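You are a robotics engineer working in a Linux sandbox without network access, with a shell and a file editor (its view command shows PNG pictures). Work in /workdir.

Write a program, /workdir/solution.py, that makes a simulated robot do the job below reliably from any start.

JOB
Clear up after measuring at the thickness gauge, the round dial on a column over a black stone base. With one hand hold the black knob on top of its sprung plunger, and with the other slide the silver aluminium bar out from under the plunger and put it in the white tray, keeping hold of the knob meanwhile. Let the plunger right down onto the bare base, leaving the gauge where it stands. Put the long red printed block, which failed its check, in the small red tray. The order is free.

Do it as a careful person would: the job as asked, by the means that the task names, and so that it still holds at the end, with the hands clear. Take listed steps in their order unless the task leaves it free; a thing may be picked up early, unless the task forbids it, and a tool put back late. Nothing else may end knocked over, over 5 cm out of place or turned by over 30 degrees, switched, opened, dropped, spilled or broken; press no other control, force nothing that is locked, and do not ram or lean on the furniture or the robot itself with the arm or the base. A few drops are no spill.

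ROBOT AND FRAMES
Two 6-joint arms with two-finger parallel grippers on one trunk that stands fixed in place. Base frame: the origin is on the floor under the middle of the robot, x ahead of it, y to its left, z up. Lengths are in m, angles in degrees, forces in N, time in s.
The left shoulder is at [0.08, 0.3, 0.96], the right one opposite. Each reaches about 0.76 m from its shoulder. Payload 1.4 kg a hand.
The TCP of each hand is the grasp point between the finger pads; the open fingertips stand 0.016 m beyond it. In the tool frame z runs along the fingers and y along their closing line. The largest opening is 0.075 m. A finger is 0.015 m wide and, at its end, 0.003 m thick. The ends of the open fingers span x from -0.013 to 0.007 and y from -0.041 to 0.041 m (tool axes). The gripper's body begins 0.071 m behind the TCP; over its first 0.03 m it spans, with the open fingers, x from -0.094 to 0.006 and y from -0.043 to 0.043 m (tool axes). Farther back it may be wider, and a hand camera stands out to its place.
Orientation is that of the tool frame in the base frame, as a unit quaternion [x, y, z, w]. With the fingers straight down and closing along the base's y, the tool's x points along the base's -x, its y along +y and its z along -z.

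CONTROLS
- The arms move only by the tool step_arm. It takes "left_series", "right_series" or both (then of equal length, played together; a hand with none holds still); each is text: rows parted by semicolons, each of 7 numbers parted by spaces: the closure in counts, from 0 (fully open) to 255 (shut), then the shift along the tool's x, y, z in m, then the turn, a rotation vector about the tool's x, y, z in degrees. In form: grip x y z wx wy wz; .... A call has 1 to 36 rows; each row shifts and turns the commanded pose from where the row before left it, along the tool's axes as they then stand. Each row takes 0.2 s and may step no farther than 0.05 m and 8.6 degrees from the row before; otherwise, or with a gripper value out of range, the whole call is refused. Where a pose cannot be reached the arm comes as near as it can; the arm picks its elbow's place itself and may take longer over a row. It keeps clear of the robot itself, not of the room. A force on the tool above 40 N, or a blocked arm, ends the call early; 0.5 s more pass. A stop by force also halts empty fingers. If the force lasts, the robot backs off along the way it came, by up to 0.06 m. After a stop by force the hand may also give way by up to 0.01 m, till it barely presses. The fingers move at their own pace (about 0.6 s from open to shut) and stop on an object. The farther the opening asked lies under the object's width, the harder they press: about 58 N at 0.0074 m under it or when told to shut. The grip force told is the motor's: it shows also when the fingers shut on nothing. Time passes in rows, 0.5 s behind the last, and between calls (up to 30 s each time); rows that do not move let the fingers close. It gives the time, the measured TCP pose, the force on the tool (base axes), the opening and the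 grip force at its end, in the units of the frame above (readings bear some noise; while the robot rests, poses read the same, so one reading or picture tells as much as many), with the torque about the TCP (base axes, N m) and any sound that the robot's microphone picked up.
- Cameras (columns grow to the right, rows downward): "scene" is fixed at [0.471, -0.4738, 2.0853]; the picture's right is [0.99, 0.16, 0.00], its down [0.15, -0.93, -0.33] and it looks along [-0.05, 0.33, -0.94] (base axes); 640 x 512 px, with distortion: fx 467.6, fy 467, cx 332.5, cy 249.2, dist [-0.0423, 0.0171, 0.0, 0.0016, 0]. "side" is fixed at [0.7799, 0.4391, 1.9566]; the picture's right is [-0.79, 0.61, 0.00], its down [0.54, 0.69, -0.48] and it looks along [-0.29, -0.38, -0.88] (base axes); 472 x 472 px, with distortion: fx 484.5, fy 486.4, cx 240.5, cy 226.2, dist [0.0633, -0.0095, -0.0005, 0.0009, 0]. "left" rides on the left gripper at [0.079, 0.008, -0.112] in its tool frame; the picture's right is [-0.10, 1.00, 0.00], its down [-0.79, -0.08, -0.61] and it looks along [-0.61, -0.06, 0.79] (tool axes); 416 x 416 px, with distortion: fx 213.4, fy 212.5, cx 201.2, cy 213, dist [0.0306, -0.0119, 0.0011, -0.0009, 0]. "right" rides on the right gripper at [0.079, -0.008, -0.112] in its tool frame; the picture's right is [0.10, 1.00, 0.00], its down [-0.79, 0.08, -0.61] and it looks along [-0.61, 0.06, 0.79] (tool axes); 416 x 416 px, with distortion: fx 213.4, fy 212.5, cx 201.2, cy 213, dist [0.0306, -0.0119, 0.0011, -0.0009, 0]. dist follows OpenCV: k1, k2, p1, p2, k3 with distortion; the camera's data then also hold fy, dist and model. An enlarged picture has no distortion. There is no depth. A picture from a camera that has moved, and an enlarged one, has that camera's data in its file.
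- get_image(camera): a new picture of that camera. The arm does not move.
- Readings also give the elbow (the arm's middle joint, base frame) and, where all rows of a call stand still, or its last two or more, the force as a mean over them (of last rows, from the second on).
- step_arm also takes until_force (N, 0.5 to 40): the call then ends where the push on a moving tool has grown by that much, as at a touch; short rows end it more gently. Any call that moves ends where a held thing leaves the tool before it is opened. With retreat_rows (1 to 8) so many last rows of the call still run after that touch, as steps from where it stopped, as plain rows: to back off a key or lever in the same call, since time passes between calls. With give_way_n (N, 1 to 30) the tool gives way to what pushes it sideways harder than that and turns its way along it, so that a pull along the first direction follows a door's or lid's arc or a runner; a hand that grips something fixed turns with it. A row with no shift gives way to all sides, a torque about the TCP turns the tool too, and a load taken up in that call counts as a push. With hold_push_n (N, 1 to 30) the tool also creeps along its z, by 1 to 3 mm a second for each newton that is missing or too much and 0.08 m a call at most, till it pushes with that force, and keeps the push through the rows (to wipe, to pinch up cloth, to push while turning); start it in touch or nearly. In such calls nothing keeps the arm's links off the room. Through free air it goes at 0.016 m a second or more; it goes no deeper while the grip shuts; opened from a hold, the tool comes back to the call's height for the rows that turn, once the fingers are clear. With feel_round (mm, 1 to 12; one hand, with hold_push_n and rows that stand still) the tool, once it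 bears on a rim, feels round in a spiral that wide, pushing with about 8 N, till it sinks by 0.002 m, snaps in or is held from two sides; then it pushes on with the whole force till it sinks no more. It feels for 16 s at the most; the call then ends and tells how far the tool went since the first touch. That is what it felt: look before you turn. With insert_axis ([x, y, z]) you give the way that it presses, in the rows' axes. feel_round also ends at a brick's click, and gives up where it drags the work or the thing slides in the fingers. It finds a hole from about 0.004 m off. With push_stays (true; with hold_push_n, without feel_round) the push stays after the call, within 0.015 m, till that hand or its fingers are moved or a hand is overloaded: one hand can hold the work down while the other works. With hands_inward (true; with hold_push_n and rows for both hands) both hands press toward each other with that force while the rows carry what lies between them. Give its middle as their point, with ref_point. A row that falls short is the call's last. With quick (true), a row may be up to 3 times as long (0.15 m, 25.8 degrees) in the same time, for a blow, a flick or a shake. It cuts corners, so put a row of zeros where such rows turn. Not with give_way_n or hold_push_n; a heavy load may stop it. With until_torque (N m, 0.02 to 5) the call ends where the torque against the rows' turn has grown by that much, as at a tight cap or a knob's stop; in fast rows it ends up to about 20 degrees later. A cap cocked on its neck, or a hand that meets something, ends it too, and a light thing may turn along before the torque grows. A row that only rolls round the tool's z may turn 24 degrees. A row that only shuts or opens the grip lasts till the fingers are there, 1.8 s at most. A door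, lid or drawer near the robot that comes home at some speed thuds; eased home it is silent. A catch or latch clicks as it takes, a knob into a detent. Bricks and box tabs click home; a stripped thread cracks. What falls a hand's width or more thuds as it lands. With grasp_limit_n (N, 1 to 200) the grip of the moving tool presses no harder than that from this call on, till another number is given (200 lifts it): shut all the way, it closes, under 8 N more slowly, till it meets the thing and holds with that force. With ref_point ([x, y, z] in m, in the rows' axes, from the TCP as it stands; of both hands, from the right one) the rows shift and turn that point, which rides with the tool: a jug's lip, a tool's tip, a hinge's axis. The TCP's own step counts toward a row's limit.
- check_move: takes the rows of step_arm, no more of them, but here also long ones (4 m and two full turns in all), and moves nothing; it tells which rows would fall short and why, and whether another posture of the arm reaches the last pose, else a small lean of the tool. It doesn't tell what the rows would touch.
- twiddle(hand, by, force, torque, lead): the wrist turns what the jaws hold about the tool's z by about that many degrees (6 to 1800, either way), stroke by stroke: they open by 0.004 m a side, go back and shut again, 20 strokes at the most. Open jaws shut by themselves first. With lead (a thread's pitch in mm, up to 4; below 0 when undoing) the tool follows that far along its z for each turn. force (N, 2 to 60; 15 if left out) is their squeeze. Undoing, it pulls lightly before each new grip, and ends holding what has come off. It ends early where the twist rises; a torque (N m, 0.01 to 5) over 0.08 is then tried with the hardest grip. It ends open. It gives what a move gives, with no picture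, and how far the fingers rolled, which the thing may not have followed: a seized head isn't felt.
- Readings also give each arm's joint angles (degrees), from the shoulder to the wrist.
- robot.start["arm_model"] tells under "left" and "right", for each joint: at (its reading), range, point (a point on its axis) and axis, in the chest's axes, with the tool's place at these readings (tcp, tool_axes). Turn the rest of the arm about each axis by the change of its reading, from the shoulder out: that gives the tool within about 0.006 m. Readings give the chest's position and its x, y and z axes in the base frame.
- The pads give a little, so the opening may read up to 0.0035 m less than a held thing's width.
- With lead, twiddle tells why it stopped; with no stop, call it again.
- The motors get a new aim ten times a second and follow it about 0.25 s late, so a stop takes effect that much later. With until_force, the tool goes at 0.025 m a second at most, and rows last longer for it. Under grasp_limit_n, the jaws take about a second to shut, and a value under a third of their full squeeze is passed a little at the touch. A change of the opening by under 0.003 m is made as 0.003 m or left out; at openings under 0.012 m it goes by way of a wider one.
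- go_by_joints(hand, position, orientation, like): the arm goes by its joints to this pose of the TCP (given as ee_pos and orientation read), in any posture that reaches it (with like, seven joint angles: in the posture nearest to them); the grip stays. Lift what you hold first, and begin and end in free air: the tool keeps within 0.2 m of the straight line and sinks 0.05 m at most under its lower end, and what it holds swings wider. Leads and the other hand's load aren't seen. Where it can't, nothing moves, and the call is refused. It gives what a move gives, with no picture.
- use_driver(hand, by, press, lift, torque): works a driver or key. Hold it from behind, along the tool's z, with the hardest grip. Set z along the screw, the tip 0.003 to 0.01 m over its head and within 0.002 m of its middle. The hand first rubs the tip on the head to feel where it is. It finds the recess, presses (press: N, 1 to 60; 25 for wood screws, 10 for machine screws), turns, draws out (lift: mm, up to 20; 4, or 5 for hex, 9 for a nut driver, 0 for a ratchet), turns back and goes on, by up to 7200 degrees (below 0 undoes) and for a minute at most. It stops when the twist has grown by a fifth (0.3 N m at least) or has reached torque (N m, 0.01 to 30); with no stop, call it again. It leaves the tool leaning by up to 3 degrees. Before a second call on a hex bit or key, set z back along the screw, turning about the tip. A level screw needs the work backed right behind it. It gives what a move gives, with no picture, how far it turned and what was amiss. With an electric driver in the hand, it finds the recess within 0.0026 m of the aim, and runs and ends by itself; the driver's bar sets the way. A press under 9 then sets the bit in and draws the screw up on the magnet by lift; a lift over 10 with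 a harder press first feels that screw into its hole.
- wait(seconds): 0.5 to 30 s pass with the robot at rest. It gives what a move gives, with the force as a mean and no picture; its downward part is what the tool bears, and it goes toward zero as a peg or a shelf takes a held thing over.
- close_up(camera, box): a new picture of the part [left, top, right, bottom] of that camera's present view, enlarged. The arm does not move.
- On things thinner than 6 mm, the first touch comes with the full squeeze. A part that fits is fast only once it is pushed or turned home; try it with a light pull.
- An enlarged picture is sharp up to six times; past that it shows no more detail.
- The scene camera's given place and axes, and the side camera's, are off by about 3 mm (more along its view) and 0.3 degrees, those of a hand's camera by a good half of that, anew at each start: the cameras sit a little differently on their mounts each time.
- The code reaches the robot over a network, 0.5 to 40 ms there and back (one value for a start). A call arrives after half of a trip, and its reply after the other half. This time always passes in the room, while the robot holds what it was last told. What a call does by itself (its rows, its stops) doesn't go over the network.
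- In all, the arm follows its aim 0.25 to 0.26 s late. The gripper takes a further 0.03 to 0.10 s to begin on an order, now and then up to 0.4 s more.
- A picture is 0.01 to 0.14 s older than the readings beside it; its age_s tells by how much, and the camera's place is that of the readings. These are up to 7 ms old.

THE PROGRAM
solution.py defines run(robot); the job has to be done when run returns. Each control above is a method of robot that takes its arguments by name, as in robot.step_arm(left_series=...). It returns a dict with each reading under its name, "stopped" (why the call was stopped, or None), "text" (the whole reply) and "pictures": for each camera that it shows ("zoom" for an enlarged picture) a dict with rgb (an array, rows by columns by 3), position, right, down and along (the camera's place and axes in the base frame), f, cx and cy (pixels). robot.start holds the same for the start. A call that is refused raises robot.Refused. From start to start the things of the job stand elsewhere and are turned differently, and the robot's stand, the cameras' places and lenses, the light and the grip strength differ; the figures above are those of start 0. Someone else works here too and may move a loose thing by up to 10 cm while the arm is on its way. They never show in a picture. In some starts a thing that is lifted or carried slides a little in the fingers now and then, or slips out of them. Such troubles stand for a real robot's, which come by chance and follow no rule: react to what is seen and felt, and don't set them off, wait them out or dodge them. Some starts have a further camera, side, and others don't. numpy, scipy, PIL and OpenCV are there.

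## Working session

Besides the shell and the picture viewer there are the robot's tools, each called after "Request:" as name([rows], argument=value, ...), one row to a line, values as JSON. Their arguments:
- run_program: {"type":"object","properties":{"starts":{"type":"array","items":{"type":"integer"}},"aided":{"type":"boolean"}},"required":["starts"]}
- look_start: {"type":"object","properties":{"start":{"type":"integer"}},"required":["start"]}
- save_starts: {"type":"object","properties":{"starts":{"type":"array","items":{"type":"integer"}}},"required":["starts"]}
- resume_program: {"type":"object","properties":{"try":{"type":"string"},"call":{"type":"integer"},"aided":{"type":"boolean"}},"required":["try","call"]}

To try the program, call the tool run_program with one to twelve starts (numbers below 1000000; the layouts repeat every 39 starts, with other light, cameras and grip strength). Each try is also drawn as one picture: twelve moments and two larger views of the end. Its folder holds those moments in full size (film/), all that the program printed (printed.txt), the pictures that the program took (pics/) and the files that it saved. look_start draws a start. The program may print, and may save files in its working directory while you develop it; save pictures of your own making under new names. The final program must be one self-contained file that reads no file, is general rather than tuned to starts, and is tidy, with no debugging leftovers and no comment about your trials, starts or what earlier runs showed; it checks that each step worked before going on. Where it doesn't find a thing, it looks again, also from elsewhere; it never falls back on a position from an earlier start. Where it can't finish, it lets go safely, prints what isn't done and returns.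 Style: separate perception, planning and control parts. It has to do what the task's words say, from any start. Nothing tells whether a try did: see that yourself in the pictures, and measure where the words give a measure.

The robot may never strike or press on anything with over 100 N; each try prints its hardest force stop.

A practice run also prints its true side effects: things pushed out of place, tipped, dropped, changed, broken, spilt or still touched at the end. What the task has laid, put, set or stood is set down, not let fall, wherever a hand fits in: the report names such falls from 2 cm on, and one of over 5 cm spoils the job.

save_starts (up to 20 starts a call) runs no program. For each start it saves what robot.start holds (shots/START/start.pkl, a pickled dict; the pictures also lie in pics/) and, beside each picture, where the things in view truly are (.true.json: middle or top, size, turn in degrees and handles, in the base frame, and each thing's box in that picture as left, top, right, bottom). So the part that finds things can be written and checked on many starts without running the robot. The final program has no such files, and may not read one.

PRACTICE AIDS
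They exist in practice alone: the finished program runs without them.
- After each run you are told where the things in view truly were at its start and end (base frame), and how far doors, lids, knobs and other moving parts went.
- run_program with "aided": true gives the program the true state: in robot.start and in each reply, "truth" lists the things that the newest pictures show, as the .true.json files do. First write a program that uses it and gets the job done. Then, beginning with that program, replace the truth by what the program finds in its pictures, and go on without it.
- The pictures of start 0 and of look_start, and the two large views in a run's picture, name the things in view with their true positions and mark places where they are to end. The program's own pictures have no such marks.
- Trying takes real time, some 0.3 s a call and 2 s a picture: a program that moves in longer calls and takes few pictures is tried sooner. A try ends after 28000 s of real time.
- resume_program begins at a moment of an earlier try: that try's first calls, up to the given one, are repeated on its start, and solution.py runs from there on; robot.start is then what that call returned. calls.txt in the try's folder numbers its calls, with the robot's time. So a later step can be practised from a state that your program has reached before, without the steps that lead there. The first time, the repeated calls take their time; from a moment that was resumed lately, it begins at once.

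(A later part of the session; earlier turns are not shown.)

```bash
cd /workdir/dev; cat src/60_job.py
```

```text
# ======================================================================================
# Control: the skills
# ======================================================================================

FIRM_GRIP, LIGHT_GRIP = 40, 20     # N


class Worker:
    """What one hand can do with the help of the eyes."""

    def __init__(self, hand, eyes):
        self.hand, self.eyes = hand, eyes
        self.width = None          # of what it holds
        self.knob = None           # while it holds the knob: its pose with the plunger right down

    # ---- getting about

    def space(self, *ignored):
        return Space(self.eyes.others(*ignored), self.eyes.bench, self.eyes.rig.other(self.hand).spheres())

    def travel(self, q):
        """Goes to a posture clear of everything; with a load, as low as it can."""
        hand = self.hand
        if joint_room(q) < 0:
            raise Setback(f"the {hand.side} arm does not reach that far")
        way = (hand.arm, hand.joints, q, hand.shape(), self.space())
        if hand.load:
            hand.move(low_path(*way) or find_path(*way, 0.012) or any_path(*way), CARRY)
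            self.check_load()
        else:
            hand.move(any_path(*way), TRAVEL)

    def withdraw(self):
        hand, space = self.hand, self.space()
        if space.clearance(hand.arm, hand.joints, hand.shape()) < (0.008 if hand.load else 0.02):
            hand.move(way_out(hand.arm, hand.joints, hand.shape(), space), SLOW)

    def depart(self, shift):
        """Glides away from a place by a shift or, if the arm cannot, by some other way out."""
        hand = self.hand
        path = straight_path(hand.arm, hand.joints, shifted(hand.pose, shift))
        hand.move(path or way_out(hand.arm, hand.joints, hand.shape(), self.space()), SLOW)

    def park(self, swing=0):
        self.withdraw()
        self.travel(at_rest(swing))

    # ---- looking

    def locate(self, kind):
        """Finds a thing from above; if need be with the arm out of the way, or with the hand's
        own camera."""
        if self.eyes.confirm(kind):
            return
        if self.hand.load:
            self.eyes.rig.wait(1.5)
            if self.eyes.find(kind):
                return
            self.stop_over(None)
        for swing in (0, -40, 25):
            self.park(swing)
            if self.eyes.find(kind) or self.eyes.search(kind, self.hand.side):
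                return
        raise Setback(f"the {kind.name} is not to be seen")

    def inspect(self, kind):
        """Looks from close by for a thing that may have fallen, or been knocked aside."""
        eyes, point = self.eyes, self.eyes[kind].middle
        near = [other for other in eyes.others(PLUNGER, BLOCK, BAR) if other.distance(point[None])[0] < 0.06]
        self.hand.open()
        self.travel(viewpoint(self.hand.arm, point, self.hand.arm.heading_to(point), 75, self.space()))
        for other in near:
            eyes.look(self.hand, other, spread=0.003)
        return eyes.look_round(self.hand, kind, 0.021, SURE) or eyes.look_round(self.hand, kind, 0.054, SURE)

    def trace(self, kind):
        """Finds the block or the bar, which may lie on or in another thing, or lean against it."""
        eyes = self.eyes
        if eyes.knows(kind) and not eyes.trusts(kind) and self.inspect(kind):
            return
        if not (eyes.trusts(kind) and eyes.bearers(kind)):
            self.locate(kind)
            if eyes.bearers(kind) and not self.inspect(kind):
                raise Setback(f"the {kind.name} is not to be made out")

    def look(self, *kinds, spread=0.002):
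        """Gives those of the things that the hand's camera finds; the first has to be among them."""
        seen = self.eyes.look(self.hand, *kinds, spread=spread)
        if not seen:
            self.eyes.rig.wait(2)
            seen = self.eyes.look(self.hand, *kinds, spread=spread + 0.003)
        if not seen:
            self.eyes.doubt(kinds[0])
            raise Setback(f"the {kinds[0].name} is not where it was")
        return seen

    def view(self, point, heading, pitch, *kinds, spread=0.003):
        """Looks at things from a distance."""
        self.travel(viewpoint(self.hand.arm, point, heading, pitch, self.space()))
        return self.look(*kinds, spread=spread)

    def align(self, wanted, tolerances, *kinds):
        """Looks and corrects until the hand is seen to be at the pose that wanted() gives."""
        hand = self.hand
        for _ in range(6):
            goal = wanted()
            weights = strictness(goal, *tolerances)
            if max(np.divide(apart(hand.pose, goal), (CREEP, 3))) > 1:
                hand.creep(goal, weights, 0)
            hand.settle(goal, 1.3 * weights)
            self.look(*kinds, spread=0.001)
            if hand.miss(wanted(), weights) <= 1:
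                return
        if hand.miss(wanted(), weights) > 2:
            raise Setback(f"the {hand.side} hand does not line up with the {kinds[0].name}")

    def descend(self, corners, tolerances, near_enough):
        """Creeps down through some poses. Where the hand stays above its way, it ends over the
        last pose if it is near enough to that, and else goes back up."""
        hand, corners, sag = self.hand, [self.hand.pose, *corners], self.hand.sag
        stops = [between(a, b, share) for a, b in zip(corners, corners[1:])
                 for share in np.linspace(0, 1, max(round(apart(a, b)[0] / CREEP), 1) + 1)[1:]]
        end = stops[-1]
        for stop in stops:
            hand.creep(stop, strictness(stop, *tolerances, 0.003), 1)
            if hand.pose[2, 3] > stop[2, 3] + 0.005:
                hand.relax(sag)
                if hand.pose[2, 3] > end[2, 3] + near_enough:
                    hand.glide(corners[0])
                    raise Setback(f"something is in the way of the {hand.side} hand")
                end = shifted(end, (hand.pose[2, 3] - end[2, 3]) * Z)
                break
        hand.settle(end, strictness(end, *tolerances, 0.003), 1)

    # ---- picking and placing

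    def take(self, kind, grasp, force=FIRM_GRIP):
        hand = self.hand
        hand.shut(force)
        if not hand.grips(grasp.width):
            self.eyes.doubt(kind)
            raise Setback(f"the {kind.name} is not squarely between the fingers")
        hand.load, self.width = gripped(self.eyes[kind], hand.pose, grasp), grasp.width
        self.eyes.forget(kind)

    def check_load(self):
        if not self.hand.grips(self.width):
            raise Setback(f"the {self.hand.load.name} has slipped out of the fingers")

    def fallen(self):
        """The load as it comes to lie if it leaves the fingers now."""
        held = self.hand.held
        return held.resting() if len(held.walls) else next(resting_places(held, self.eyes.others(held), 0))

    def let_go(self, room):
        self.check_load()
        self.eyes.keep(self.fallen())
        self.hand.open(self.width + room)

    def reach_down(self, grasp, *scene):
        """Brings the open fingers down round the last of these things, which lies in the first."""
        hand, eyes, kind = self.hand, self.eyes, scene[-1]
        above = GRIP_DEPTH + HOVER + max(BENCH + brim(scene[0]) - apply(eyes[kind].pose, eyes[kind].size * Z)[2], 0)
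        across = np.clip((grasp.opening - grasp.width) / 6, 0.0008, 0.002)

        def over(height):
            T = eyes[kind].pose @ grasp.tool
            return shifted(T, height * (Z - T[2, 1] * T[:3, 1]))

        hand.open(grasp.opening)
        self.travel(hand.arm.joints(over(above + HOVER / 2)))
        self.look(*scene)
        self.align(lambda: over(above), (0.003, across, 0.003), *scene)
        self.descend([over(0)], (0.003, 1.5 * across), 0.006)

    def pick(self, kind, tray):
        """Takes a lying thing, in a way that serves for the tray."""
        hand, eyes = self.hand, self.eyes

        def choose(near=None):
            grasp = choose_grasp(hand.arm, eyes[kind], eyes[tray], self.space(kind), near)
            if grasp is None:
                raise OutOfReach(f"the {kind.name} or the {tray.name} is out of reach")
            return grasp

        scene = eyes.bearers(kind) + [kind]
        if scene[0].name != tray.name:
            self.locate(tray)
        first = choose()
        hand.open()
        if kind not in self.view(eyes[kind].middle, *heading_and_pitch(eyes[kind].pose @ first.tool), *scene):
            eyes.doubt(kind)
            raise Setback(f"the {kind.name} is not where it was")
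        if scene[0].name != tray.name and not eyes.confirm(tray):
            raise Setback(f"the {tray.name} is not where it was")
        grasp = choose(near=eyes[kind].pose @ first.tool)
        self.reach_down(grasp, *scene)
        self.take(kind, grasp)
        if scene[0].name == GAUGE.name:
            self.withdraw()
        else:
            self.depart((brim(scene[0]) + 0.008) * Z)

    def carry_over(self, tray, T):
        """Brings the load over a tray; if that has gone, the hand goes back to clear the view."""
        hand, start = self.hand, self.hand.pose
        self.travel(hand.arm.joints(T))
        try:
            self.look(tray, spread=0.003)
        except Setback:
            self.travel(hand.arm.joints(shifted(start, max(T[2, 3] - start[2, 3], 0) * Z)))
            raise

    def lay(self, tray):
        """Lays the load in a tray; False if it is not held in a way that serves for that."""
        hand, eyes, kind = self.hand, self.eyes, self.hand.load

        def plan(near=None):
            berth, cost = placement(hand.arm, hand.load, self.width, eyes[tray], self.space(), near)
            return berth if cost < (AWKWARD if near is None else 2 * AWKWARD) else None

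        def tool(load_pose, height=0.0):
            return shifted(eyes[tray].pose @ load_pose @ inverse(hand.load.pose), height * Z)

        berth = plan()
        if berth:
            self.carry_over(tray, tool(berth.entry, 1.6 * HOVER))
            berth = plan(near=tool(berth.release))
        if berth is None:
            return False
        self.align(lambda: tool(berth.entry, HOVER), (*berth.tolerance, 0.003), tray)
        self.check_load()
        self.descend([tool(berth.entry), tool(berth.release)], 1.3 * np.array(berth.tolerance), 0.01)
        self.let_go(EASE_OFF if berth.snug else LET_GO)
        eyes.doubt(kind)
        self.rise_from(tray)
        return True

    def rise_from(self, tray):
        hand = self.hand
        hand.creep(shifted(hand.pose, 0.012 * Z), strictness(hand.pose, 0.003, 0.002, 0.005), 0)
        self.depart((BENCH + tray.size[2] + 0.025 - hand.pose[2, 3]) * Z)

    def stop_over(self, tray):
        """Sets the load down on the bench; given a tray, so that it can be taken anew for that."""
        hand = self.hand
        T, _ = stopover(hand.arm, hand.load, tray and self.eyes[tray], self.space(), hand.held.middle)
        if T is None:
            raise OutOfReach(f"there is no good place for the {hand.load.name}")
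        self.travel(hand.arm.joints(shifted(T, 0.025 * Z)))
        hand.creep(shifted(T, -0.003 * Z), strictness(T, 0.004, 0.004, 0.003), 1)
        self.let_go(0.02)
        self.withdraw()

    def put(self, kind, tray):
        """One go at getting a thing into a tray, from wherever it is now."""
        hand, eyes, stopovers = self.hand, self.eyes, 0
        for _ in range(4):
            if hand.load:
                self.locate(tray)
            else:
                self.trace(kind)
                if eyes.knows(tray) and lies_in(eyes[kind], eyes[tray]):
                    return
                self.pick(kind, tray)
            if self.lay(tray):
                self.look(tray, spread=0.003)
                if eyes.look_round(hand, kind, 0.021, CERTAIN) and lies_in(eyes[kind], eyes[tray]):
                    return
                eyes.doubt(kind)
            elif stopovers < 2:
                self.stop_over(tray)
                stopovers += 1
            else:
                raise OutOfReach(f"the {tray.name} is too far off")
        raise Setback(f"the {kind.name} does not lie in the {tray.name}")

    def slide_tray(self, tray, offset):
        """Pinches a wall of a tray and slides it to a pose, given in the frame of its home."""
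        hand, eyes = self.hand, self.eyes

        def goal():
            return eyes.homes.get(tray.name, eyes[tray].pose) @ offset

        def choose():
            grasp, _ = wall_grasp(hand.arm, eyes[tray], goal(), self.space(tray))
            if grasp is None:
                raise Setback(f"the {tray.name} is out of reach")
            return grasp

        heading, pitch = heading_and_pitch(eyes[tray].pose @ choose().tool)
        hand.open()
        self.withdraw()
        self.view(eyes[tray].middle, heading, pitch, tray)
        grasp = choose()
        self.reach_down(grasp, tray)
        stood = eyes[tray]
        contents = [thing for thing in eyes.others(tray) if is_over(thing, stood)]
        eyes.homes.setdefault(tray.name, stood.pose)
        place = eyes.homes[tray.name] @ offset
        self.take(tray, grasp, LIGHT_GRIP)
        try:
            T = shifted(place @ inverse(hand.held.pose) @ hand.pose, 0.001 * Z)
            hand.creep(T, strictness(T, 0.003, 0.003, 0.002), 3)
        finally:
            eyes.keep(self.fallen())
            eyes.keep(*(thing.at(eyes[tray].pose @ inverse(stood.pose) @ thing.pose) for thing in contents))
            hand.open(WALL_GAP - 0.008)
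        self.rise_from(tray)
        self.look(tray, spread=0.004)
        if max(np.divide(apart(eyes[tray].pose, place), (0.015, 10))) > 1:
            raise Setback(f"the {tray.name} has not come along")

    # ---- the knob

    def hold_knob(self):
        hand, eyes = self.hand, self.eyes

        def knob(back=0.0):
            T = eyes[PLUNGER].pose @ grip
            return shifted(T, -back * T[:3, 2])

        grip, _ = knob_grasp(hand.arm, eyes[PLUNGER], self.space(PLUNGER))
        if grip is None:
            raise Setback("the knob is out of reach")
        hand.open()
        self.withdraw()
        self.view(eyes[GAUGE].middle + 0.02 * Z, heading_and_pitch(knob())[0], 42, *eyes.gauge_parts())
        self.travel(hand.arm.joints(knob(0.045)))
        self.look(GAUGE, PLUNGER)
        hand.glide(knob())
        self.look(GAUGE, PLUNGER)
        self.align(knob, (0.003, 0.001, 0.002), GAUGE, PLUNGER)
        hand.shut(LIGHT_GRIP)
        if not hand.grips(KNOB_WIDTH):
            raise Setback("the knob is not between the fingers")
        self.knob = shifted(hand.pose, (BENCH + STONE - eyes[PLUNGER].pose[2, 3]) * Z)

    def move_plunger(self, height):
        """Moves the plunger's foot toward a height over the base; gives the height that it got to."""
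        hand, goal = self.hand, shifted(self.knob, height * Z)
        self.check_knob()
        hand.creep(goal, strictness(goal, 0.002, 0.0015, 0.002), 3)
        self.check_knob()
        reached = hand.pose[2, 3] - self.knob[2, 3]
        self.eyes.keep(plunger_on(self.eyes[GAUGE].pose, reached))
        return reached

    def check_knob(self):
        if not self.hand.grips(KNOB_WIDTH):
            raise Setback("the knob has slipped out of the fingers")

    def plunger_rest(self):
        """The height over the base of what lies under the plunger."""
        under = apply(self.eyes[GAUGE].pose, [(PLUNGER_X, 0, STONE + 0.01)])
        return BAR.size[2] if self.eyes.knows(BAR) and self.eyes[BAR].distance(under)[0] < 0.003 else 0.0

    def lower_plunger(self):
        """Lowers the plunger until it bears on what is under it, lets go, and gives the height
        that it is then seen at."""
        rest = self.plunger_rest()
        for beyond in (0.005, 0.01):
            if self.move_plunger(rest - beyond) > rest - beyond + 0.0025:
                break
        self.leave_knob()
        self.look(GAUGE, PLUNGER, spread=0.003)
        return self.eyes[PLUNGER].pose[2, 3] - BENCH - STONE

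    def leave_knob(self):
        self.hand.open()
        self.knob = None
        self.eyes.keep(plunger_on(self.eyes[GAUGE].pose, self.plunger_rest()))
        self.depart(-0.05 * self.hand.pose[:3, 2])

    # ---- the bar on the gauge

    def choose_end(self):
        grasp, _ = end_grasp(self.hand.arm, self.eyes[BAR], self.eyes[GAUGE], self.space(BAR))
        if grasp is None:
            raise Setback("the bar is out of reach")
        return grasp

    def reach_for_bar(self):
        """Brings the open fingers round the end of the bar; gives the grasp."""
        hand, eyes = self.hand, self.eyes
        T = eyes[BAR].pose @ self.choose_end().tool
        hand.open()
        self.view(T[:3, 3], *heading_and_pitch(T), GAUGE, BAR, PLUNGER)
        grasp = self.choose_end()
        hand.open(grasp.opening)
        self.travel(hand.arm.joints(shifted(backed(eyes[BAR].pose @ grasp.tool, 0.035), 0.008 * Z)))
        return self.close_in()

    def close_in(self):
        hand, eyes = self.hand, self.eyes
        self.look(GAUGE, BAR, PLUNGER)
        grasp = self.choose_end()
        if grasp.opening > hand.opening + 0.003:
            hand.open(grasp.opening)
        self.align(lambda: eyes[BAR].pose @ grasp.tool, (0.002, 0.0015, 0.002), GAUGE, BAR, PLUNGER)
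        return grasp

    def take_end(self, grasp):
        """Turns the bar into line with the open fingers, takes it and sees how it sits in them."""
        hand, eyes = self.hand, self.eyes
        T, bar = swept(hand.arm, eyes[BAR], hand.pose)
        if bar is not eyes[BAR]:
            eyes.keep(bar)
            hand.creep(T, strictness(T, 0.002, 0.003, 0.002), 2)
        self.take(BAR, grasp)
        eyes.look(hand, GAUGE, PLUNGER)

    def slide_bar_out(self, grasp):
        """Draws the bar as far as the base bears it, takes it anew nearer to its middle and draws
        it clear of the plunger."""
        hand, eyes = self.hand, self.eyes
        self.take_end(grasp)
        shift = last_rest(hand.held, eyes[GAUGE], np.cross(Z, hand.pose[:3, 1]))
        if shift is not None:
            hand.creep(shifted(hand.pose, shift + 0.002 * Z), strictness(hand.pose, 0.003, 0.002, 0.002), 2)
            self.let_go(0.02)
            self.take_end(self.close_in())
        start, back = hand.pose, np.cross(Z, hand.pose[:3, 1])
        way = max(((eyes[PLUNGER].middle - hand.held.corners()) @ back).max(), 0) + 0.016
        hand.creep(shifted(start, way * back + 0.004 * Z), strictness(start, 0.003, 0.002, 0.002), 0)
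        self.depart(0.024 * back + 0.012 * Z)

    # ---- after a setback

    def recover(self):
        """Opens fingers that have lost what they held, and gets clear of things."""
        hand = self.hand
        if self.knob is not None:
            if not hand.grips(KNOB_WIDTH):
                self.leave_knob()
            return
        if hand.closure == 255 and not (hand.load and hand.grips(self.width)):
            if hand.load:
                self.eyes.keep(self.fallen())
                self.eyes.doubt(hand.load)
            hand.open(hand.opening + 0.025)
        self.withdraw()

    def stand_down(self):
        """Gently gives up whatever the hand still holds."""
        if self.knob is not None:
            self.lower_plunger()
        elif self.hand.load:
            self.stop_over(None)


# ======================================================================================
# The job
# ======================================================================================

class Job:
    def __init__(self, robot):
        self.rig = Rig(robot)
        self.eyes = Eyes(self.rig)
        self.workers = [Worker(hand, self.eyes) for hand in self.rig.hands.values()]

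    def persist(self, step, *arguments, tries=5):
        """Carries out a step, anew after each setback. Gives the last setback if all tries fail."""
        for _ in range(tries):
            try:
                step(*arguments)
                return None
            except Setback as setback:
                reason = setback
            for worker in self.workers:
                with contextlib.suppress(Setback):
                    worker.recover()
        return reason

    def nearest(self, *kinds):
        """The worker that has the shortest reach to all of these things."""
        places = [self.eyes[kind].middle for kind in kinds if self.eyes.knows(kind)]
        return min(self.workers, key=lambda worker: max(
            (np.linalg.norm(place - worker.hand.arm.root) for place in places), default=0))

    def survey(self):
        """Draws the arms back and finds the gauge, and with it the bench; notes the other things."""
        for hand in self.rig.hands.values():
            hand.move([hand.joints, at_rest(hand.joints[0])], TRAVEL)
        self.workers[-1].locate(GAUGE)
        self.eyes.bench = self.eyes[GAUGE].pose @ pose(place=-GAUGE.size[0] / 2 * X)
        for kind in (RED_TRAY, BLOCK, WHITE_TRAY):
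            self.eyes.find(kind)

    def slider(self, tray, goal):
        """The free worker for which it is easiest to slide a tray to a pose, and the cost."""
        free = [worker for worker in self.workers if worker.knob is None]
        return cheapest([(0, worker) for worker in free],
                        lambda worker: wall_grasp(worker.hand.arm, self.eyes[tray], goal, worker.space(tray))[1])

    def slide(self, tray, goal):
        worker, _ = self.slider(tray, goal)
        if worker is None:
            raise Setback(f"the {tray.name} is out of reach")
        worker.slide_tray(tray, inverse(self.eyes.homes.get(tray.name, self.eyes[tray].pose)) @ goal)
        worker.park()

    def fetch(self, tray, user, loads, hindrance=lambda tray: 0):
        """Has a tray slid to where a worker can lay one of the loads in it."""
        home = self.eyes.homes.get(tray.name, self.eyes[tray].pose)
        places = tray_places(user.hand.arm, self.eyes[tray], home, loads, user.space(tray))
        goal, _ = cheapest(places, lambda T: hindrance(tray.at(T)) + self.slider(tray, T)[1] / 4, 1.5)
        if goal is None:
            raise Setback(f"the {tray.name} cannot be brought within reach")
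        self.slide(tray, goal)

    def stow(self, worker, kind, tray):
        """One go at getting a thing into its tray, which is slid nearer if it has to be."""
        try:
            worker.put(kind, tray)
        except OutOfReach:
            worker.stand_down()
            loads = sorted(grasps(worker.hand.arm, self.eyes[kind], worker.space(kind)), key=lambda way: way[0])
            if not loads:
                raise Setback(f"the {kind.name} is out of reach") from None
            self.fetch(tray, worker, loads[:24])
            worker.put(kind, tray)

    def clear_block(self):
        busy = [worker for worker in self.workers if worker.hand.load]
        self.stow(busy[0] if busy else self.nearest(BLOCK, RED_TRAY), BLOCK, RED_TRAY)

    def ready_tray(self, puller):
        """Sees to it that the bar, as it comes off the gauge, can be laid in the white tray."""
        arm, eyes = puller.hand.arm, self.eyes
        tray, rest = eyes[WHITE_TRAY], puller.space(BAR, WHITE_TRAY)

        def drawing(tray):
            return extraction(arm, eyes[BAR], eyes[GAUGE], rest.including(tray))

        cost, grasp, load = drawing(tray)
        farther = tray.at(shifted(tray.pose, 0.012 * turn(Z, arm.heading_to(tray.middle))[:, 0]))
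        if grasp and placement(arm, load, grasp.width, farther, rest.including(farther))[1] > HANDY:
            self.fetch(WHITE_TRAY, puller, [(0, grasp, load)], lambda tray: drawing(tray)[0] - cost)

    def put_back(self, tray):
        """Slides a tray back to where it stood, unless it is near enough to that."""
        home = self.eyes.homes.get(tray.name)
        if home is not None and not in_place(self.eyes[tray].pose, home):
            self.slide(tray, home)

    def cast(self):
        """Who holds the knob, and who takes the bar."""
        def cost(pair):
            holder, puller = pair
            return (knob_grasp(holder.hand.arm, self.eyes[PLUNGER], holder.space(PLUNGER))[1]
                    + AWKWARD * (puller is not self.nearest(WHITE_TRAY))
                    + end_grasp(puller.hand.arm, self.eyes[BAR], self.eyes[GAUGE], puller.space(BAR))[1])

        least, pair = min(((cost(pair), pair) for pair in itertools.permutations(self.workers)), key=lambda item: item[0])
        if least == np.inf:
            raise Setback("the hands cannot reach both the knob and the bar")
        return pair

    def clear_gauge(self, holder, puller):
        """One go at getting the bar into its tray while the knob is held."""
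        eyes = self.eyes
        if holder.knob is None:
            puller.locate(WHITE_TRAY)
            if holder.plunger_rest():
                holder.locate(GAUGE)
                self.ready_tray(puller)
            holder.hold_knob()
        if not puller.hand.load:
            puller.trace(BAR)
        if BAR in eyes.gauge_parts():
            grasp = puller.reach_for_bar()
            if holder.move_plunger(BAR.size[2] + KNOB_LIFT) < BAR.size[2] + KNOB_LIFT / 2:
                raise Setback("the plunger does not come up")
            puller.slide_bar_out(grasp)
        self.stow(puller, BAR, WHITE_TRAY)

    def finish_gauge(self, holder):
        if holder.knob is None:
            holder.hold_knob()
        if holder.lower_plunger() > 0.005:
            raise Setback("the plunger is not down on the base")

    def report(self, what, setback):
        if setback:
            print(f"Not done: {what}, because {setback}.")
        return not setback

    def release_all(self):
        for worker in sorted(self.workers, key=lambda worker: worker.knob is not None):
            self.report(f"freeing the {worker.hand.side} hand", self.persist(worker.stand_down))

    def work(self):
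        if not self.report("anything", self.persist(self.survey, tries=2)):
            return
        self.report("putting the block in the red tray", self.persist(self.clear_block, tries=10))
        self.release_all()
        try:
            holder, puller = self.cast()
        except Setback as setback:
            self.report("clearing the gauge", setback)
            return
        if self.report("putting the bar in the white tray", self.persist(self.clear_gauge, holder, puller, tries=10)):
            self.persist(puller.park)
            self.report("lowering the plunger", self.persist(self.finish_gauge, holder, tries=2))

    def run(self):
        try:
            self.work()
        finally:
            self.release_all()
            for tray in (WHITE_TRAY, RED_TRAY):
                self.report(f"sliding the {tray.name} back", self.persist(self.put_back, tray, tries=3))
            for worker in self.workers:
                self.report(f"drawing back the {worker.hand.side} arm", self.persist(worker.park))


def run(robot):
    Job(robot).run()
```

```bash
cd /workdir/dev; cat src/30_eyes.py; cat src/40_paths.py
```

```text
# ======================================================================================
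# Perception: where the hands and the things truly are
# ======================================================================================

ERROR_SPREAD = np.array([0.7, 0.7, 0.5, 3.0, 1.8, 1.8] + [0.0035] * 3 + [0.6] * 3)
ERROR_DRIFT = np.array([0.3, 0.3, 0.3, 0.8, 0.9, 0.7] + [0.0025] * 3 + [0.4] * 3)
FIRM_SEAT = np.array([0.0015, 0.0004, 0.0015, 0.5, 2, 0.5])    # play of a held thing, in the tool's axes
LOOSE_SEAT = np.array([0.008, 0.0005, 0.008, 0.7, 5, 0.7])
SLIPS = ((0, 0), (-10, 0), (10, 0), (-20, 0), (20, 0), (0, 0.018), (0, -0.018))     # its tilts and slides
LIKELY, SURE, CERTAIN, BEYOND_DOUBT = 0.4, 0.5, 0.62, 0.78     # shares of a thing's edges that a picture bears out


class Calibration:
    """A Kalman filter over the errors of one arm, which drift as its posture changes. In the first
    posture, q, the shift of the arm makes up for what the joints' offsets do to the TCP."""

    def __init__(self, side, q):
        self.arm, self.posture = Arm(side), q
        ties = np.eye(12)
        ties[6:9, :6] = -self.slopes(q)[:3, :6]
        self.covariance = ties @ np.diag(ERROR_SPREAD ** 2) @ ties.T
        self.mount = None          # correction of the camera's place, in the tool frame

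    def slopes(self, q):
        """How the tool shifts and turns with each error."""
        here = self.arm.tool(q)
        others = (Arm(self.arm.side, self.arm.errors + step) for step in np.diag(0.01 * ERROR_SPREAD))
        return np.array([np.concatenate(difference(here, arm.tool(q))) for arm in others]).T / (0.01 * ERROR_SPREAD)

    def doubt(self, q):
        """Six shifts and turns by which the tool may be off in this posture."""
        travelled = np.linalg.norm(q - self.posture)
        self.covariance = self.covariance + np.diag(ERROR_DRIFT ** 2) * min(0.06 + travelled / 60, 1.5)
        self.posture, slopes = q, self.slopes(q)
        return np.linalg.cholesky(slopes @ self.covariance @ slopes.T)

    def learn(self, true_pose, doubt, remaining):
        """Takes in a measured pose of the tool, and the covariance that remains of the doubt."""
        gain = self.covariance @ self.slopes(self.posture).T @ np.linalg.inv(doubt @ doubt.T)
        for _ in range(4):
            miss = np.concatenate(difference(self.arm.tool(self.posture), true_pose))
            self.arm = Arm(self.arm.side, self.arm.errors + gain @ miss)
        self.covariance = self.covariance - gain @ doubt @ (np.eye(6) - remaining) @ (gain @ doubt).T


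def plunger_on(T, height):
    """The plunger of a gauge, with its foot at a height over the base."""
    return PLUNGER.at(T @ standing(PLUNGER_X, 0, 0, STONE + height))


def gauge_with_parts(T):
    """The gauge as after measuring: the bar lies across the base, under the plunger."""
    return [GAUGE.at(T), plunger_on(T, BAR.size[2]), BAR.at(T @ standing(PLUNGER_X + 0.003, 0, 90, STONE))]


def own_freedoms(things, spread):
    """How things may lie other than thought. The first stands on the bench; the others lie on
    or in it, and go along with it."""
    groups = []
    for k, thing in enumerate(things[1:], 1):
        along, across = thing.pose[:3, 0], thing.pose[:3, 1]
        if thing.name == "plunger":
            groups.append(Freedoms([k], thing.middle, np.r_[2 * spread * Z, 0, 0, 0]))
        elif things[0].name == "gauge" and lies_on(thing, things[0]):
            groups.append(Freedoms([k], thing.middle, [np.r_[6 * spread * along, 0, 0, 0],
                                                       np.r_[spread / 2 * across, 0, 0, 0], np.r_[0, 0, 0, 2 * Z]]))
        else:
            groups.append(floating([k], thing.middle, 2 * spread, 1500 * spread))
    return groups + [sliding(range(len(things)), things[0].middle, spread, 500 * spread)]


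def shows_through(picture, thing, trays):
    """The share of the edges of trays behind a thing that the picture shows all the same."""
    bare, behind = (Fit(picture, trays, [], front).refined(np.zeros(0), (1.5,)) for front in ([], [thing]))
    return (bare.support @ bare.seen - behind.support @ behind.seen) / (bare.seen.sum() - behind.seen.sum() + 20)


def fit_resting(picture, guesses, others):
    """The likeliest way in which a thing rests, or None; the first guess may settle it. Edges
    that the trays among the other things account for do not count."""
    trays, masked = [other for other in others if len(other.walls)], copy.deepcopy(picture)
    for column, row in Fit(picture, trays, []).linearised(np.zeros(0), 2)[0].round().astype(int).tolist():
        cv2.circle(masked.covered, (column, row), 2, 1, -1)
    fits = []
    for guess in guesses:
        level = Freedoms([0], guess.middle, np.diag([0.005, 0.005, 0.001, 0.7, 0.7, 5]))
        fit = likeliest(masked, [guess], level if guess.level else floating([0], guess.middle, 0.003, 4), others)
        found = fit.things[0]
        if found.level == guess.level and shows_through(picture, found, trays) < SURE:
            if guess is guesses[0] and fit.support[0] - fit.clash > BEYOND_DOUBT:
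                return fit
            fits.append((colour_share(picture, found), fit))
    least = max([0.5, *(share - 0.15 for share, _ in fits)])
    return max((fit for share, fit in fits if share > least), key=lambda fit: fit.evidence, default=None)


class Eyes:
    """Keeps the poses of the things, by name, and brings them up to date from pictures."""

    def __init__(self, rig):
        self.rig, self.things = rig, {}
        self.doubted = set()       # names of the things that may have gone from their poses
        self.witnesses = {}        # of each thing: the cameras that can make it out where it is
        self.homes = {}            # of the trays that have been slid: where they stood
        self.bench = None          # pose of the bench's front edge
        self.overhead = [camera for camera in ("scene", "side") if camera in rig.robot.start["pictures"]]

    def __getitem__(self, kind):
        return self.things[kind.name]

    def knows(self, kind):
        return kind.name in self.things

    def trusts(self, kind):
        return self.knows(kind) and kind.name not in self.doubted

    def keep(self, *things):
        self.things.update({thing.name: thing for thing in things})
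        self.doubted -= {thing.name for thing in things}

    def doubt(self, kind):
        self.doubted.add(kind.name)

    def forget(self, kind):
        self.things.pop(kind.name, None)

    def others(self, *kinds):
        return [thing for name, thing in self.things.items() if name not in [kind.name for kind in kinds]]

    def gauge_parts(self):
        return [GAUGE, PLUNGER] + [BAR] * (self.knows(BAR) and lies_on(self[BAR], self[GAUGE]))

    def bearers(self, kind):
        """A list of the one thing that this lies on or in, or leans against; empty on the bare bench."""
        return bearers(self[kind], self.others(kind, PLUNGER))

    def placed(self, picture, camera):
        """Puts a hand's camera where it truly is, for a picture that has it where it is read."""
        hand = self.rig.hands.get(camera)
        if hand:
            mount = pose() if hand.calibration.mount is None else hand.calibration.mount
            picture.move(hand.pose @ mount @ inverse(hand.read_pose))
        return picture

    def frame(self, camera, points, margin):
        """The part of a camera's view that holds the points, with a margin round them."""
        whole = Picture(self.rig.robot.start["pictures"][camera])
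        if camera in self.rig.hands:
            hand = self.rig.hands[camera]
            whole.move(hand.read_pose @ inverse(hand.first_pose))
        if points is None:
            return [0, 0, *whole.size.tolist()]
        uv = self.placed(whole, camera).project(points)
        span = np.ptp(uv, axis=0) + 2 * margin * whole.f / max(np.median(whole.depth(points)), 0.1)
        size = whole.size * np.clip((span / whole.size).max(), 0.2, 1)
        corner = np.clip((uv.min(0) + uv.max(0) - size) / 2, 0, whole.size - size)
        return np.concatenate([corner, corner + size]).astype(int).tolist()

    def picture(self, camera, points=None, margin=0.0):
        """A close-up of some points, or the whole view, with what the robot covers in it marked."""
        reply = self.rig.robot.close_up(camera=camera, box=self.frame(camera, points, margin))
        picture = self.placed(Picture(reply["pictures"]["zoom"]), camera)
        for side, hand in self.rig.hands.items():
            for finger in (-1, 1):
                points = apply(hand.pose, finger_points(FINGER, hand.opening, finger))
                if (picture.depth(points) > 0.02).all():
                    picture.fill(picture.covered, points)
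            body = carried(hand.pose, PALM) if side == camera else hand.spheres() + (0, 0, 0, 0.008)
            for *centre, radius in body[picture.depth(body[:, :3]) > 0.04]:
                column, row = picture.project(np.array(centre)).astype(int).tolist()
                cv2.circle(picture.covered, (column, row), int(radius * picture.f / picture.depth(centre)), 1, -1)
        picture.covered = cv2.dilate(picture.covered, np.ones((7, 7), np.uint8))
        return picture

    def blockers(self, things):
        return self.others(*things) + [hand.held for hand in self.rig.hands.values() if hand.load]

    def exposed(self, camera, thing):
        """Whether a fixed camera has a thing in view, past the robot."""
        whole, corners = Picture(self.rig.robot.start["pictures"][camera]), thing.corners()
        spheres = np.vstack([hand.spheres() for hand in self.rig.hands.values()])
        spans = np.linalg.norm(whole.project(corners)[:, None] - whole.project(spheres[:, :3]), axis=2)
        free = (spans > (spheres[:, 3] + 0.01) * whole.f / whole.depth(spheres[:, :3])).all(1)
        return (free & whole.shows(corners)).mean() > 0.8

    def examine(self, camera, guess):
        """Fits a thing in a close-up. Gives it, back on the bench, with its parts, and how sure that is."""
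        things = gauge_with_parts(guess.pose) if guess.name == GAUGE.name else [guess]
        picture = self.picture(camera, np.vstack([thing.corners() for thing in things]), 0.034)
        errors = (0.005, 2.0) if camera in self.rig.hands else (0.004, 0.15)
        freedoms = own_freedoms(things, 0.008) + [floating(range(len(things)), picture.eye, *errors)]
        fit = Fit(picture, things, freedoms, self.blockers(things)).solved()
        first = fit.things[0]
        place = picture.on_level(picture.project(first.middle), guess.middle[2])
        levelled = standing(*place[:2], yaw_of(first.pose), guess.pose[2, 3]) @ inverse(first.pose)
        sure = fit.support[0] - fit.clash - overflow(picture, first, fit.blockers)
        sure *= min(fit.seen[0] / 60, colour_share(picture, first) / 0.6, 1)
        if guess.name == BLOCK.name and sure > SURE:
            hollow = Fit(picture, [RED_TRAY.at(first.pose)], [floating([0], first.middle, 0.004, 2)]).solved()
            sure *= hollow.support[0] < SURE
        return [thing.at(levelled @ thing.pose) for thing in fit.things], sure

    def search(self, kind, camera):
        """Looks for a thing all over the bench, where most of it would be in view."""
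        picture, best, surest = self.picture(camera), None, SURE
        known = [other for other in self.others(kind, PLUNGER) if self.trusts(other)]
        for guess in (guess for shape in stances(kind) for guess in candidates(picture, shape, self.bench, 8)):
            taken = any(np.linalg.norm((guess.middle - other.middle)[:2]) < 0.03 for other in known)
            if not taken and open_share(picture, guess, known) > 0.6:
                things, sure = self.examine(camera, guess)
                if sure > surest:
                    best, surest = things, sure
                if surest > CERTAIN:
                    break
        if best:
            self.keep(*best)
            self.witnesses[kind.name] = {camera}
        return bool(best)

    def confirm(self, kind):
        """Checks from above that a thing is where it was. Unless it is in doubt, it is taken to
        have stayed while the robot hides it from its witnesses."""
        cameras = [camera for camera in self.overhead if self.knows(kind) and self.exposed(camera, self[kind])]
        fits = {camera: self.examine(camera, self[kind]) for camera in cameras}
        sightings = {camera: things for camera, (things, sure) in fits.items() if sure > SURE}
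        witnesses = self.witnesses.get(kind.name, set(self.overhead))
        if sightings:
            self.witnesses[kind.name] = witnesses.difference(cameras).union(sightings)
            things = next(iter(sightings.values()))
            if not self.trusts(kind) or apart(things[0].pose, self[kind].pose)[0] > 0.015:
                self.keep(*things)
        elif witnesses.intersection(cameras):
            self.doubt(kind)
        return self.trusts(kind)

    def find(self, kind):
        return self.confirm(kind) or any(self.search(kind, camera) for camera in self.overhead)

    def measure_mount(self, hand):
        """Finds from the open fingers how the hand's camera sits."""
        fingers = FINGERS.at(hand.pose)
        picture = self.picture(hand.side, apply(hand.pose, np.vstack([wire.points for wire in FINGERS.solids])), 0.005)
        picture.covered[:] = 0
        fit = Fit(picture, [fingers], [floating([0], picture.eye, 0.0012, 0.12)]).solved()
        if fit.score > LIKELY:
            hand.calibration.mount = inverse(fit.things[0].pose) @ hand.pose

    def measure_load(self, hand, picture):
        """Finds how the load sits in the fingers; it may have slid or tipped in them."""
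        here, held = hand.pose, hand.held
        pad, across = apply(here, PAD), here[:3, 1]
        firm, loose = (Freedoms([0], pad, np.kron(np.eye(2), here[:3, :3].T) * play[:, None])
                       for play in (FIRM_SEAT, LOOSE_SEAT))
        fit = likeliest(picture, [held], firm, self.others())
        if fit.support[0] < BEYOND_DOUBT:
            guesses = [held.at(shifted(swivel(pad, tilt, across) @ held.pose, slide * np.cross(across, Z)))
                       for tilt, slide in SLIPS]
            slipped = likeliest(picture, guesses, loose, self.others())
            if slipped.support[0] > SURE and slipped.evidence > fit.evidence + 8:
                fit = slipped
        if fit.support[0] > LIKELY:
            hand.load = held.at(inverse(here) @ fit.things[0].pose)

    def look(self, hand, *kinds, spread=0.002):
        """Measures with the hand's camera where the hand truly is beside these things, how they
        lie, and how its load sits. Gives those of them that the picture bears out."""
        if hand.calibration.mount is None and hand.opening > OPEN - 0.001:
            self.measure_mount(hand)
        things, load = [self[kind] for kind in kinds], [hand.held] if hand.load else []
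        here, doubt = hand.pose, hand.calibration.doubt(hand.joints)
        freedoms = own_freedoms(things, spread) + [Freedoms(range(len(things)), here[:3, 3], doubt.T)]
        margin = 0.01 + 2 * np.linalg.norm(doubt[:3], axis=1).max()
        picture = self.picture(hand.side, np.vstack([thing.corners() for thing in things + load]), margin)
        if load:
            self.measure_load(hand, picture)
        fit = Fit(picture, things, freedoms, self.blockers(things)).solved()
        least = SURE if kinds[0].name in (BLOCK.name, BAR.name) else LIKELY
        least += overflow(picture, fit.things[0], fit.blockers)
        if fit.seen[0] < 30 or fit.support[0] < least or colour_share(picture, fit.things[0], load) < 0.5:
            return []
        error = freedoms[-1].motion(fit.amounts[-6:])
        hand.calibration.learn(inverse(error) @ here, doubt, np.linalg.inv(fit.certainty)[-6:, -6:])
        seen = [k for k in range(len(things)) if fit.support[k] > LIKELY]
        self.keep(*(fit.things[k].at(inverse(error) @ fit.things[k].pose) for k in seen))
        return [kinds[k] for k in seen]

    def look_round(self, hand, kind, reach, least):
        """Whether the hand's camera finds a thing at rest within reach of its pose. On the bare
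        bench it has to be certain; on or in another thing, it has to have the least support."""
        others = self.others(kind)
        guesses = list(resting_places(self[kind], others, reach))
        picture = self.picture(hand.side, np.vstack([guess.corners() for guess in guesses]), 0.005)
        fit = fit_resting(picture, guesses, others)
        if fit and fit.evidence > 15:
            found = fit.things[0].resting(fit.start[0].pose[2, 3]) if fit.things[0].level else fit.things[0]
            if fit.support[0] > (least if bearers(found, others) else CERTAIN):
                self.keep(found)
                return True
        self.doubt(kind)
        return False


# ======================================================================================
# Planning: free space and paths
# ======================================================================================

REST = np.array([0, -15, 110, 55, 90, 0.0])
# In the frame of the bench's front edge: the bench, and the room behind the strip that is worked
# on, which is left to small parts and to machines.
WORK_STRIP = 0.29
FURNITURE = Thing("furniture", None, (3, 3, 0), [Box((0, 1), (-1.2, 1.2), (-BENCH, 0))])
BACK_OF_BENCH = Thing("back of the bench", None, (3, 3, 0), [
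    Box((WORK_STRIP, 1), (-1.2, 1.2), (0, 0.045)), Box((0.4, 1), (-1.2, 1.2), (0, 0.5))])


class Space:
    """What an arm has to keep clear of: the bench, things, and the other arm. The pose of the
    bench's front edge may still be unknown."""

    def __init__(self, things, bench, other=None):
        self.things, self.bench = things, bench
        self.fixed = [] if bench is None else [FURNITURE.at(bench), BACK_OF_BENCH.at(bench)]
        self.other = None if other is None else other[other[:, 3] > 0]

    def including(self, thing):
        return Space(self.things + [thing], self.bench, self.other)

    def gaps(self, spheres):
        centres, radii = spheres[:, :3], spheres[:, 3]
        gaps = np.min([thing.distance(centres) for thing in self.fixed] or [centres[:, 2] - BENCH], axis=0)
        for thing in self.things:
            near = np.linalg.norm(centres - thing.middle, axis=1) < np.linalg.norm(thing.size) / 2 + 0.1
            if near.any():
                gaps[near] = np.minimum(gaps[near], thing.distance(centres[near]))
        if self.other is not None:
            spans = np.linalg.norm(centres[:, None] - self.other[:, :3], axis=2) - self.other[:, 3]
            gaps = np.minimum(gaps, spans.min(1))
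        return gaps - radii

    def clearance(self, arm, q, hand):
        """The least distance of the arm from anything, its own upper links included."""
        spheres = arm.spheres(q, hand)
        own, links = spheres[:len(hand)], spheres[len(hand):len(hand) + 11]
        spans = np.linalg.norm(own[:, None, :3] - links[:, :3], axis=2) - links[:, 3] - own[:, 3:]
        return min(self.gaps(np.vstack([own, spheres[len(hand) + 3:]])).min(), spans.min() + 0.03)


def at_rest(swing):
    """The arm drawn back, with its first joint at this angle."""
    return REST + (swing, 0, 0, 0, 0, 0)


def passable(arm, ends, hand, space, margin):
    """A test for the postures on a way: they keep the margin, or less where they are near an
    end that itself lies closer to things."""
    gaps = [(arm.tool(q), space.clearance(arm, q, hand)) for q in ends]

    def allowed(q):
        if joint_room(q) < min(1.5, *map(joint_room, ends)):
            return False
        T = arm.tool(q)
        least = min(margin, *(0.7 * gap - 0.001 + 0.12 * apart(T, end)[0] for end, gap in gaps))
        return space.clearance(arm, q, hand) >= least

    return allowed


def find_path(arm, start, goal, hand, space, margin):
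    """Corner points of a free path in joint space, or None."""
    allowed = passable(arm, (start, goal), hand, space, margin)

    def free(a, b):
        count = int(np.abs((b - a) * (1, 1, 1, 0.6, 0.5, 0.3)).max() / 1.5) + 2
        shares = np.linspace(0, 1, count + 1)[1:-1]
        return all(allowed(a + (b - a) * share) for share in shares[np.argsort(np.abs(shares - 0.5))])

    def length(*corners):
        return sum(np.linalg.norm((b - a) * (1, 1, 1, 0.5, 0.4, 0.25)) for a, b in zip(corners, corners[1:]))

    if free(start, goal):
        return [start, goal]
    random = np.random.default_rng(0)
    vias = [REST]
    for _ in range(400):
        share = np.clip(random.uniform(-0.3, 1.3), 0, 1)
        scatter = random.standard_normal(6) * (15, 20, 20, 20, 15, 15) * random.random()
        vias.append(np.clip(start + (goal - start) * share + scatter, JOINT_LOW + 4, JOINT_HIGH - 4))
    first, last = [], []
    for via in sorted(filter(allowed, vias), key=lambda via: length(start, via, goal))[:120]:
        onward, back = free(via, goal), free(start, via)
        if onward and back:
            return [start, via, goal]
        first += [via] * back
        last += [via] * onward
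    for a, b in sorted(itertools.product(first, last), key=lambda pair: length(start, *pair, goal))[:80]:
        if free(a, b):
            return [start, a, b, goal]
    return None


def any_path(arm, start, goal, hand, space):
    """A free path, if need be a narrow one or one on which the arm is first drawn back; or None."""
    for stops in ((start, goal), (start, at_rest(start[0]), at_rest(goal[0]), goal)):
        legs = [find_path(arm, a, b, hand, space, 0.03) or find_path(arm, a, b, hand, space, 0.012)
                for a, b in zip(stops, stops[1:])]
        if all(legs):
            return [start] + [q for leg in legs for q in leg[1:]]
    return None


def low_path(arm, start, goal, hand, space, margin=0.012):
    """A path on which the TCP goes straight, arching no higher than it has to, or None."""
    allowed = passable(arm, (start, goal), hand, space, margin)
    a, b = arm.tool(start)[:3, 3], arm.tool(goal)[:3, 3]
    shares = np.linspace(0, 1, int(np.abs(goal - start).max() / 2) + 8)[1:-1]
    for arch in (0, 0.01, 0.02, 0.035, 0.06):
        path = [arm.joints(pose(arm.tool(start + (goal - start) * share)[:3, :3],
                                a + (b - a) * share + arch * np.sin(np.pi * share) ** 0.6 * Z)) for share in shares]
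        if all(map(allowed, path)):
            return [start, *path, goal]
    return None


def straight_path(arm, start, goal, steps=8):
    """A path on which the tool goes straight to a pose, or None."""
    first = arm.tool(start)
    path = [arm.joints(between(first, goal, share)) for share in np.linspace(0, 1, steps + 1)[1:]]
    return [start, *path] if min(map(joint_room, path)) > min(0, joint_room(start) - 1) else None


def way_out(arm, start, hand, space):
    """A short path that leads from among the things, upward if nothing is in the way."""
    T = arm.tool(start)
    back = np.cross(Z, T[:3, 1])

    def room(path):
        return sum(min(space.clearance(arm, q, hand), 0.015) for q in path)

    shifts = (0.035 * Z, 0.035 * Z + 0.012 * back, -0.05 * T[:3, 2], 0.05 * back + 0.005 * Z)
    paths = [straight_path(arm, start, shifted(T, shift)) for shift in shifts]
    swings = ((0, -4, 0, 0, 0, 0), (-5, -1, 0, 0, 0, 0), (5, -1, 0, 0, 0, 0), (0, -11, 17, -6, 0, 0))
    paths += [list(np.linspace(start, start + swing, 9)) for swing in swings]
    return max(filter(None, paths), key=room)


def eased(arm, path, pace):
    """Postures along a path, at most pace (m) apart at the tool, starting and ending softly."""
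    fine = np.vstack([np.linspace(a, b, int(np.abs(b - a).max() / 3) + 1, endpoint=False)
                      for a, b in zip(path, path[1:])] + [path[-1]])
    poses = [arm.tool(q) for q in fine]
    spans = np.array(list(itertools.starmap(apart, zip(poses, poses[1:])))) / (pace, 170 * pace)
    spans = np.maximum(spans.max(1), np.abs(np.diff(fine, axis=0)).max(1) / (250 * pace))
    effort = np.concatenate([[0], np.cumsum(spans + 1e-6)])
    for count in itertools.count(1):
        speed = np.minimum(np.minimum(np.arange(count) + 1, count - np.arange(count)) / 3, 1)
        if speed.sum() >= effort[-1]:
            marks = np.cumsum(speed) / speed.sum() * effort[-1]
            return np.array([np.interp(marks, effort, angles) for angles in fine.T]).T
```

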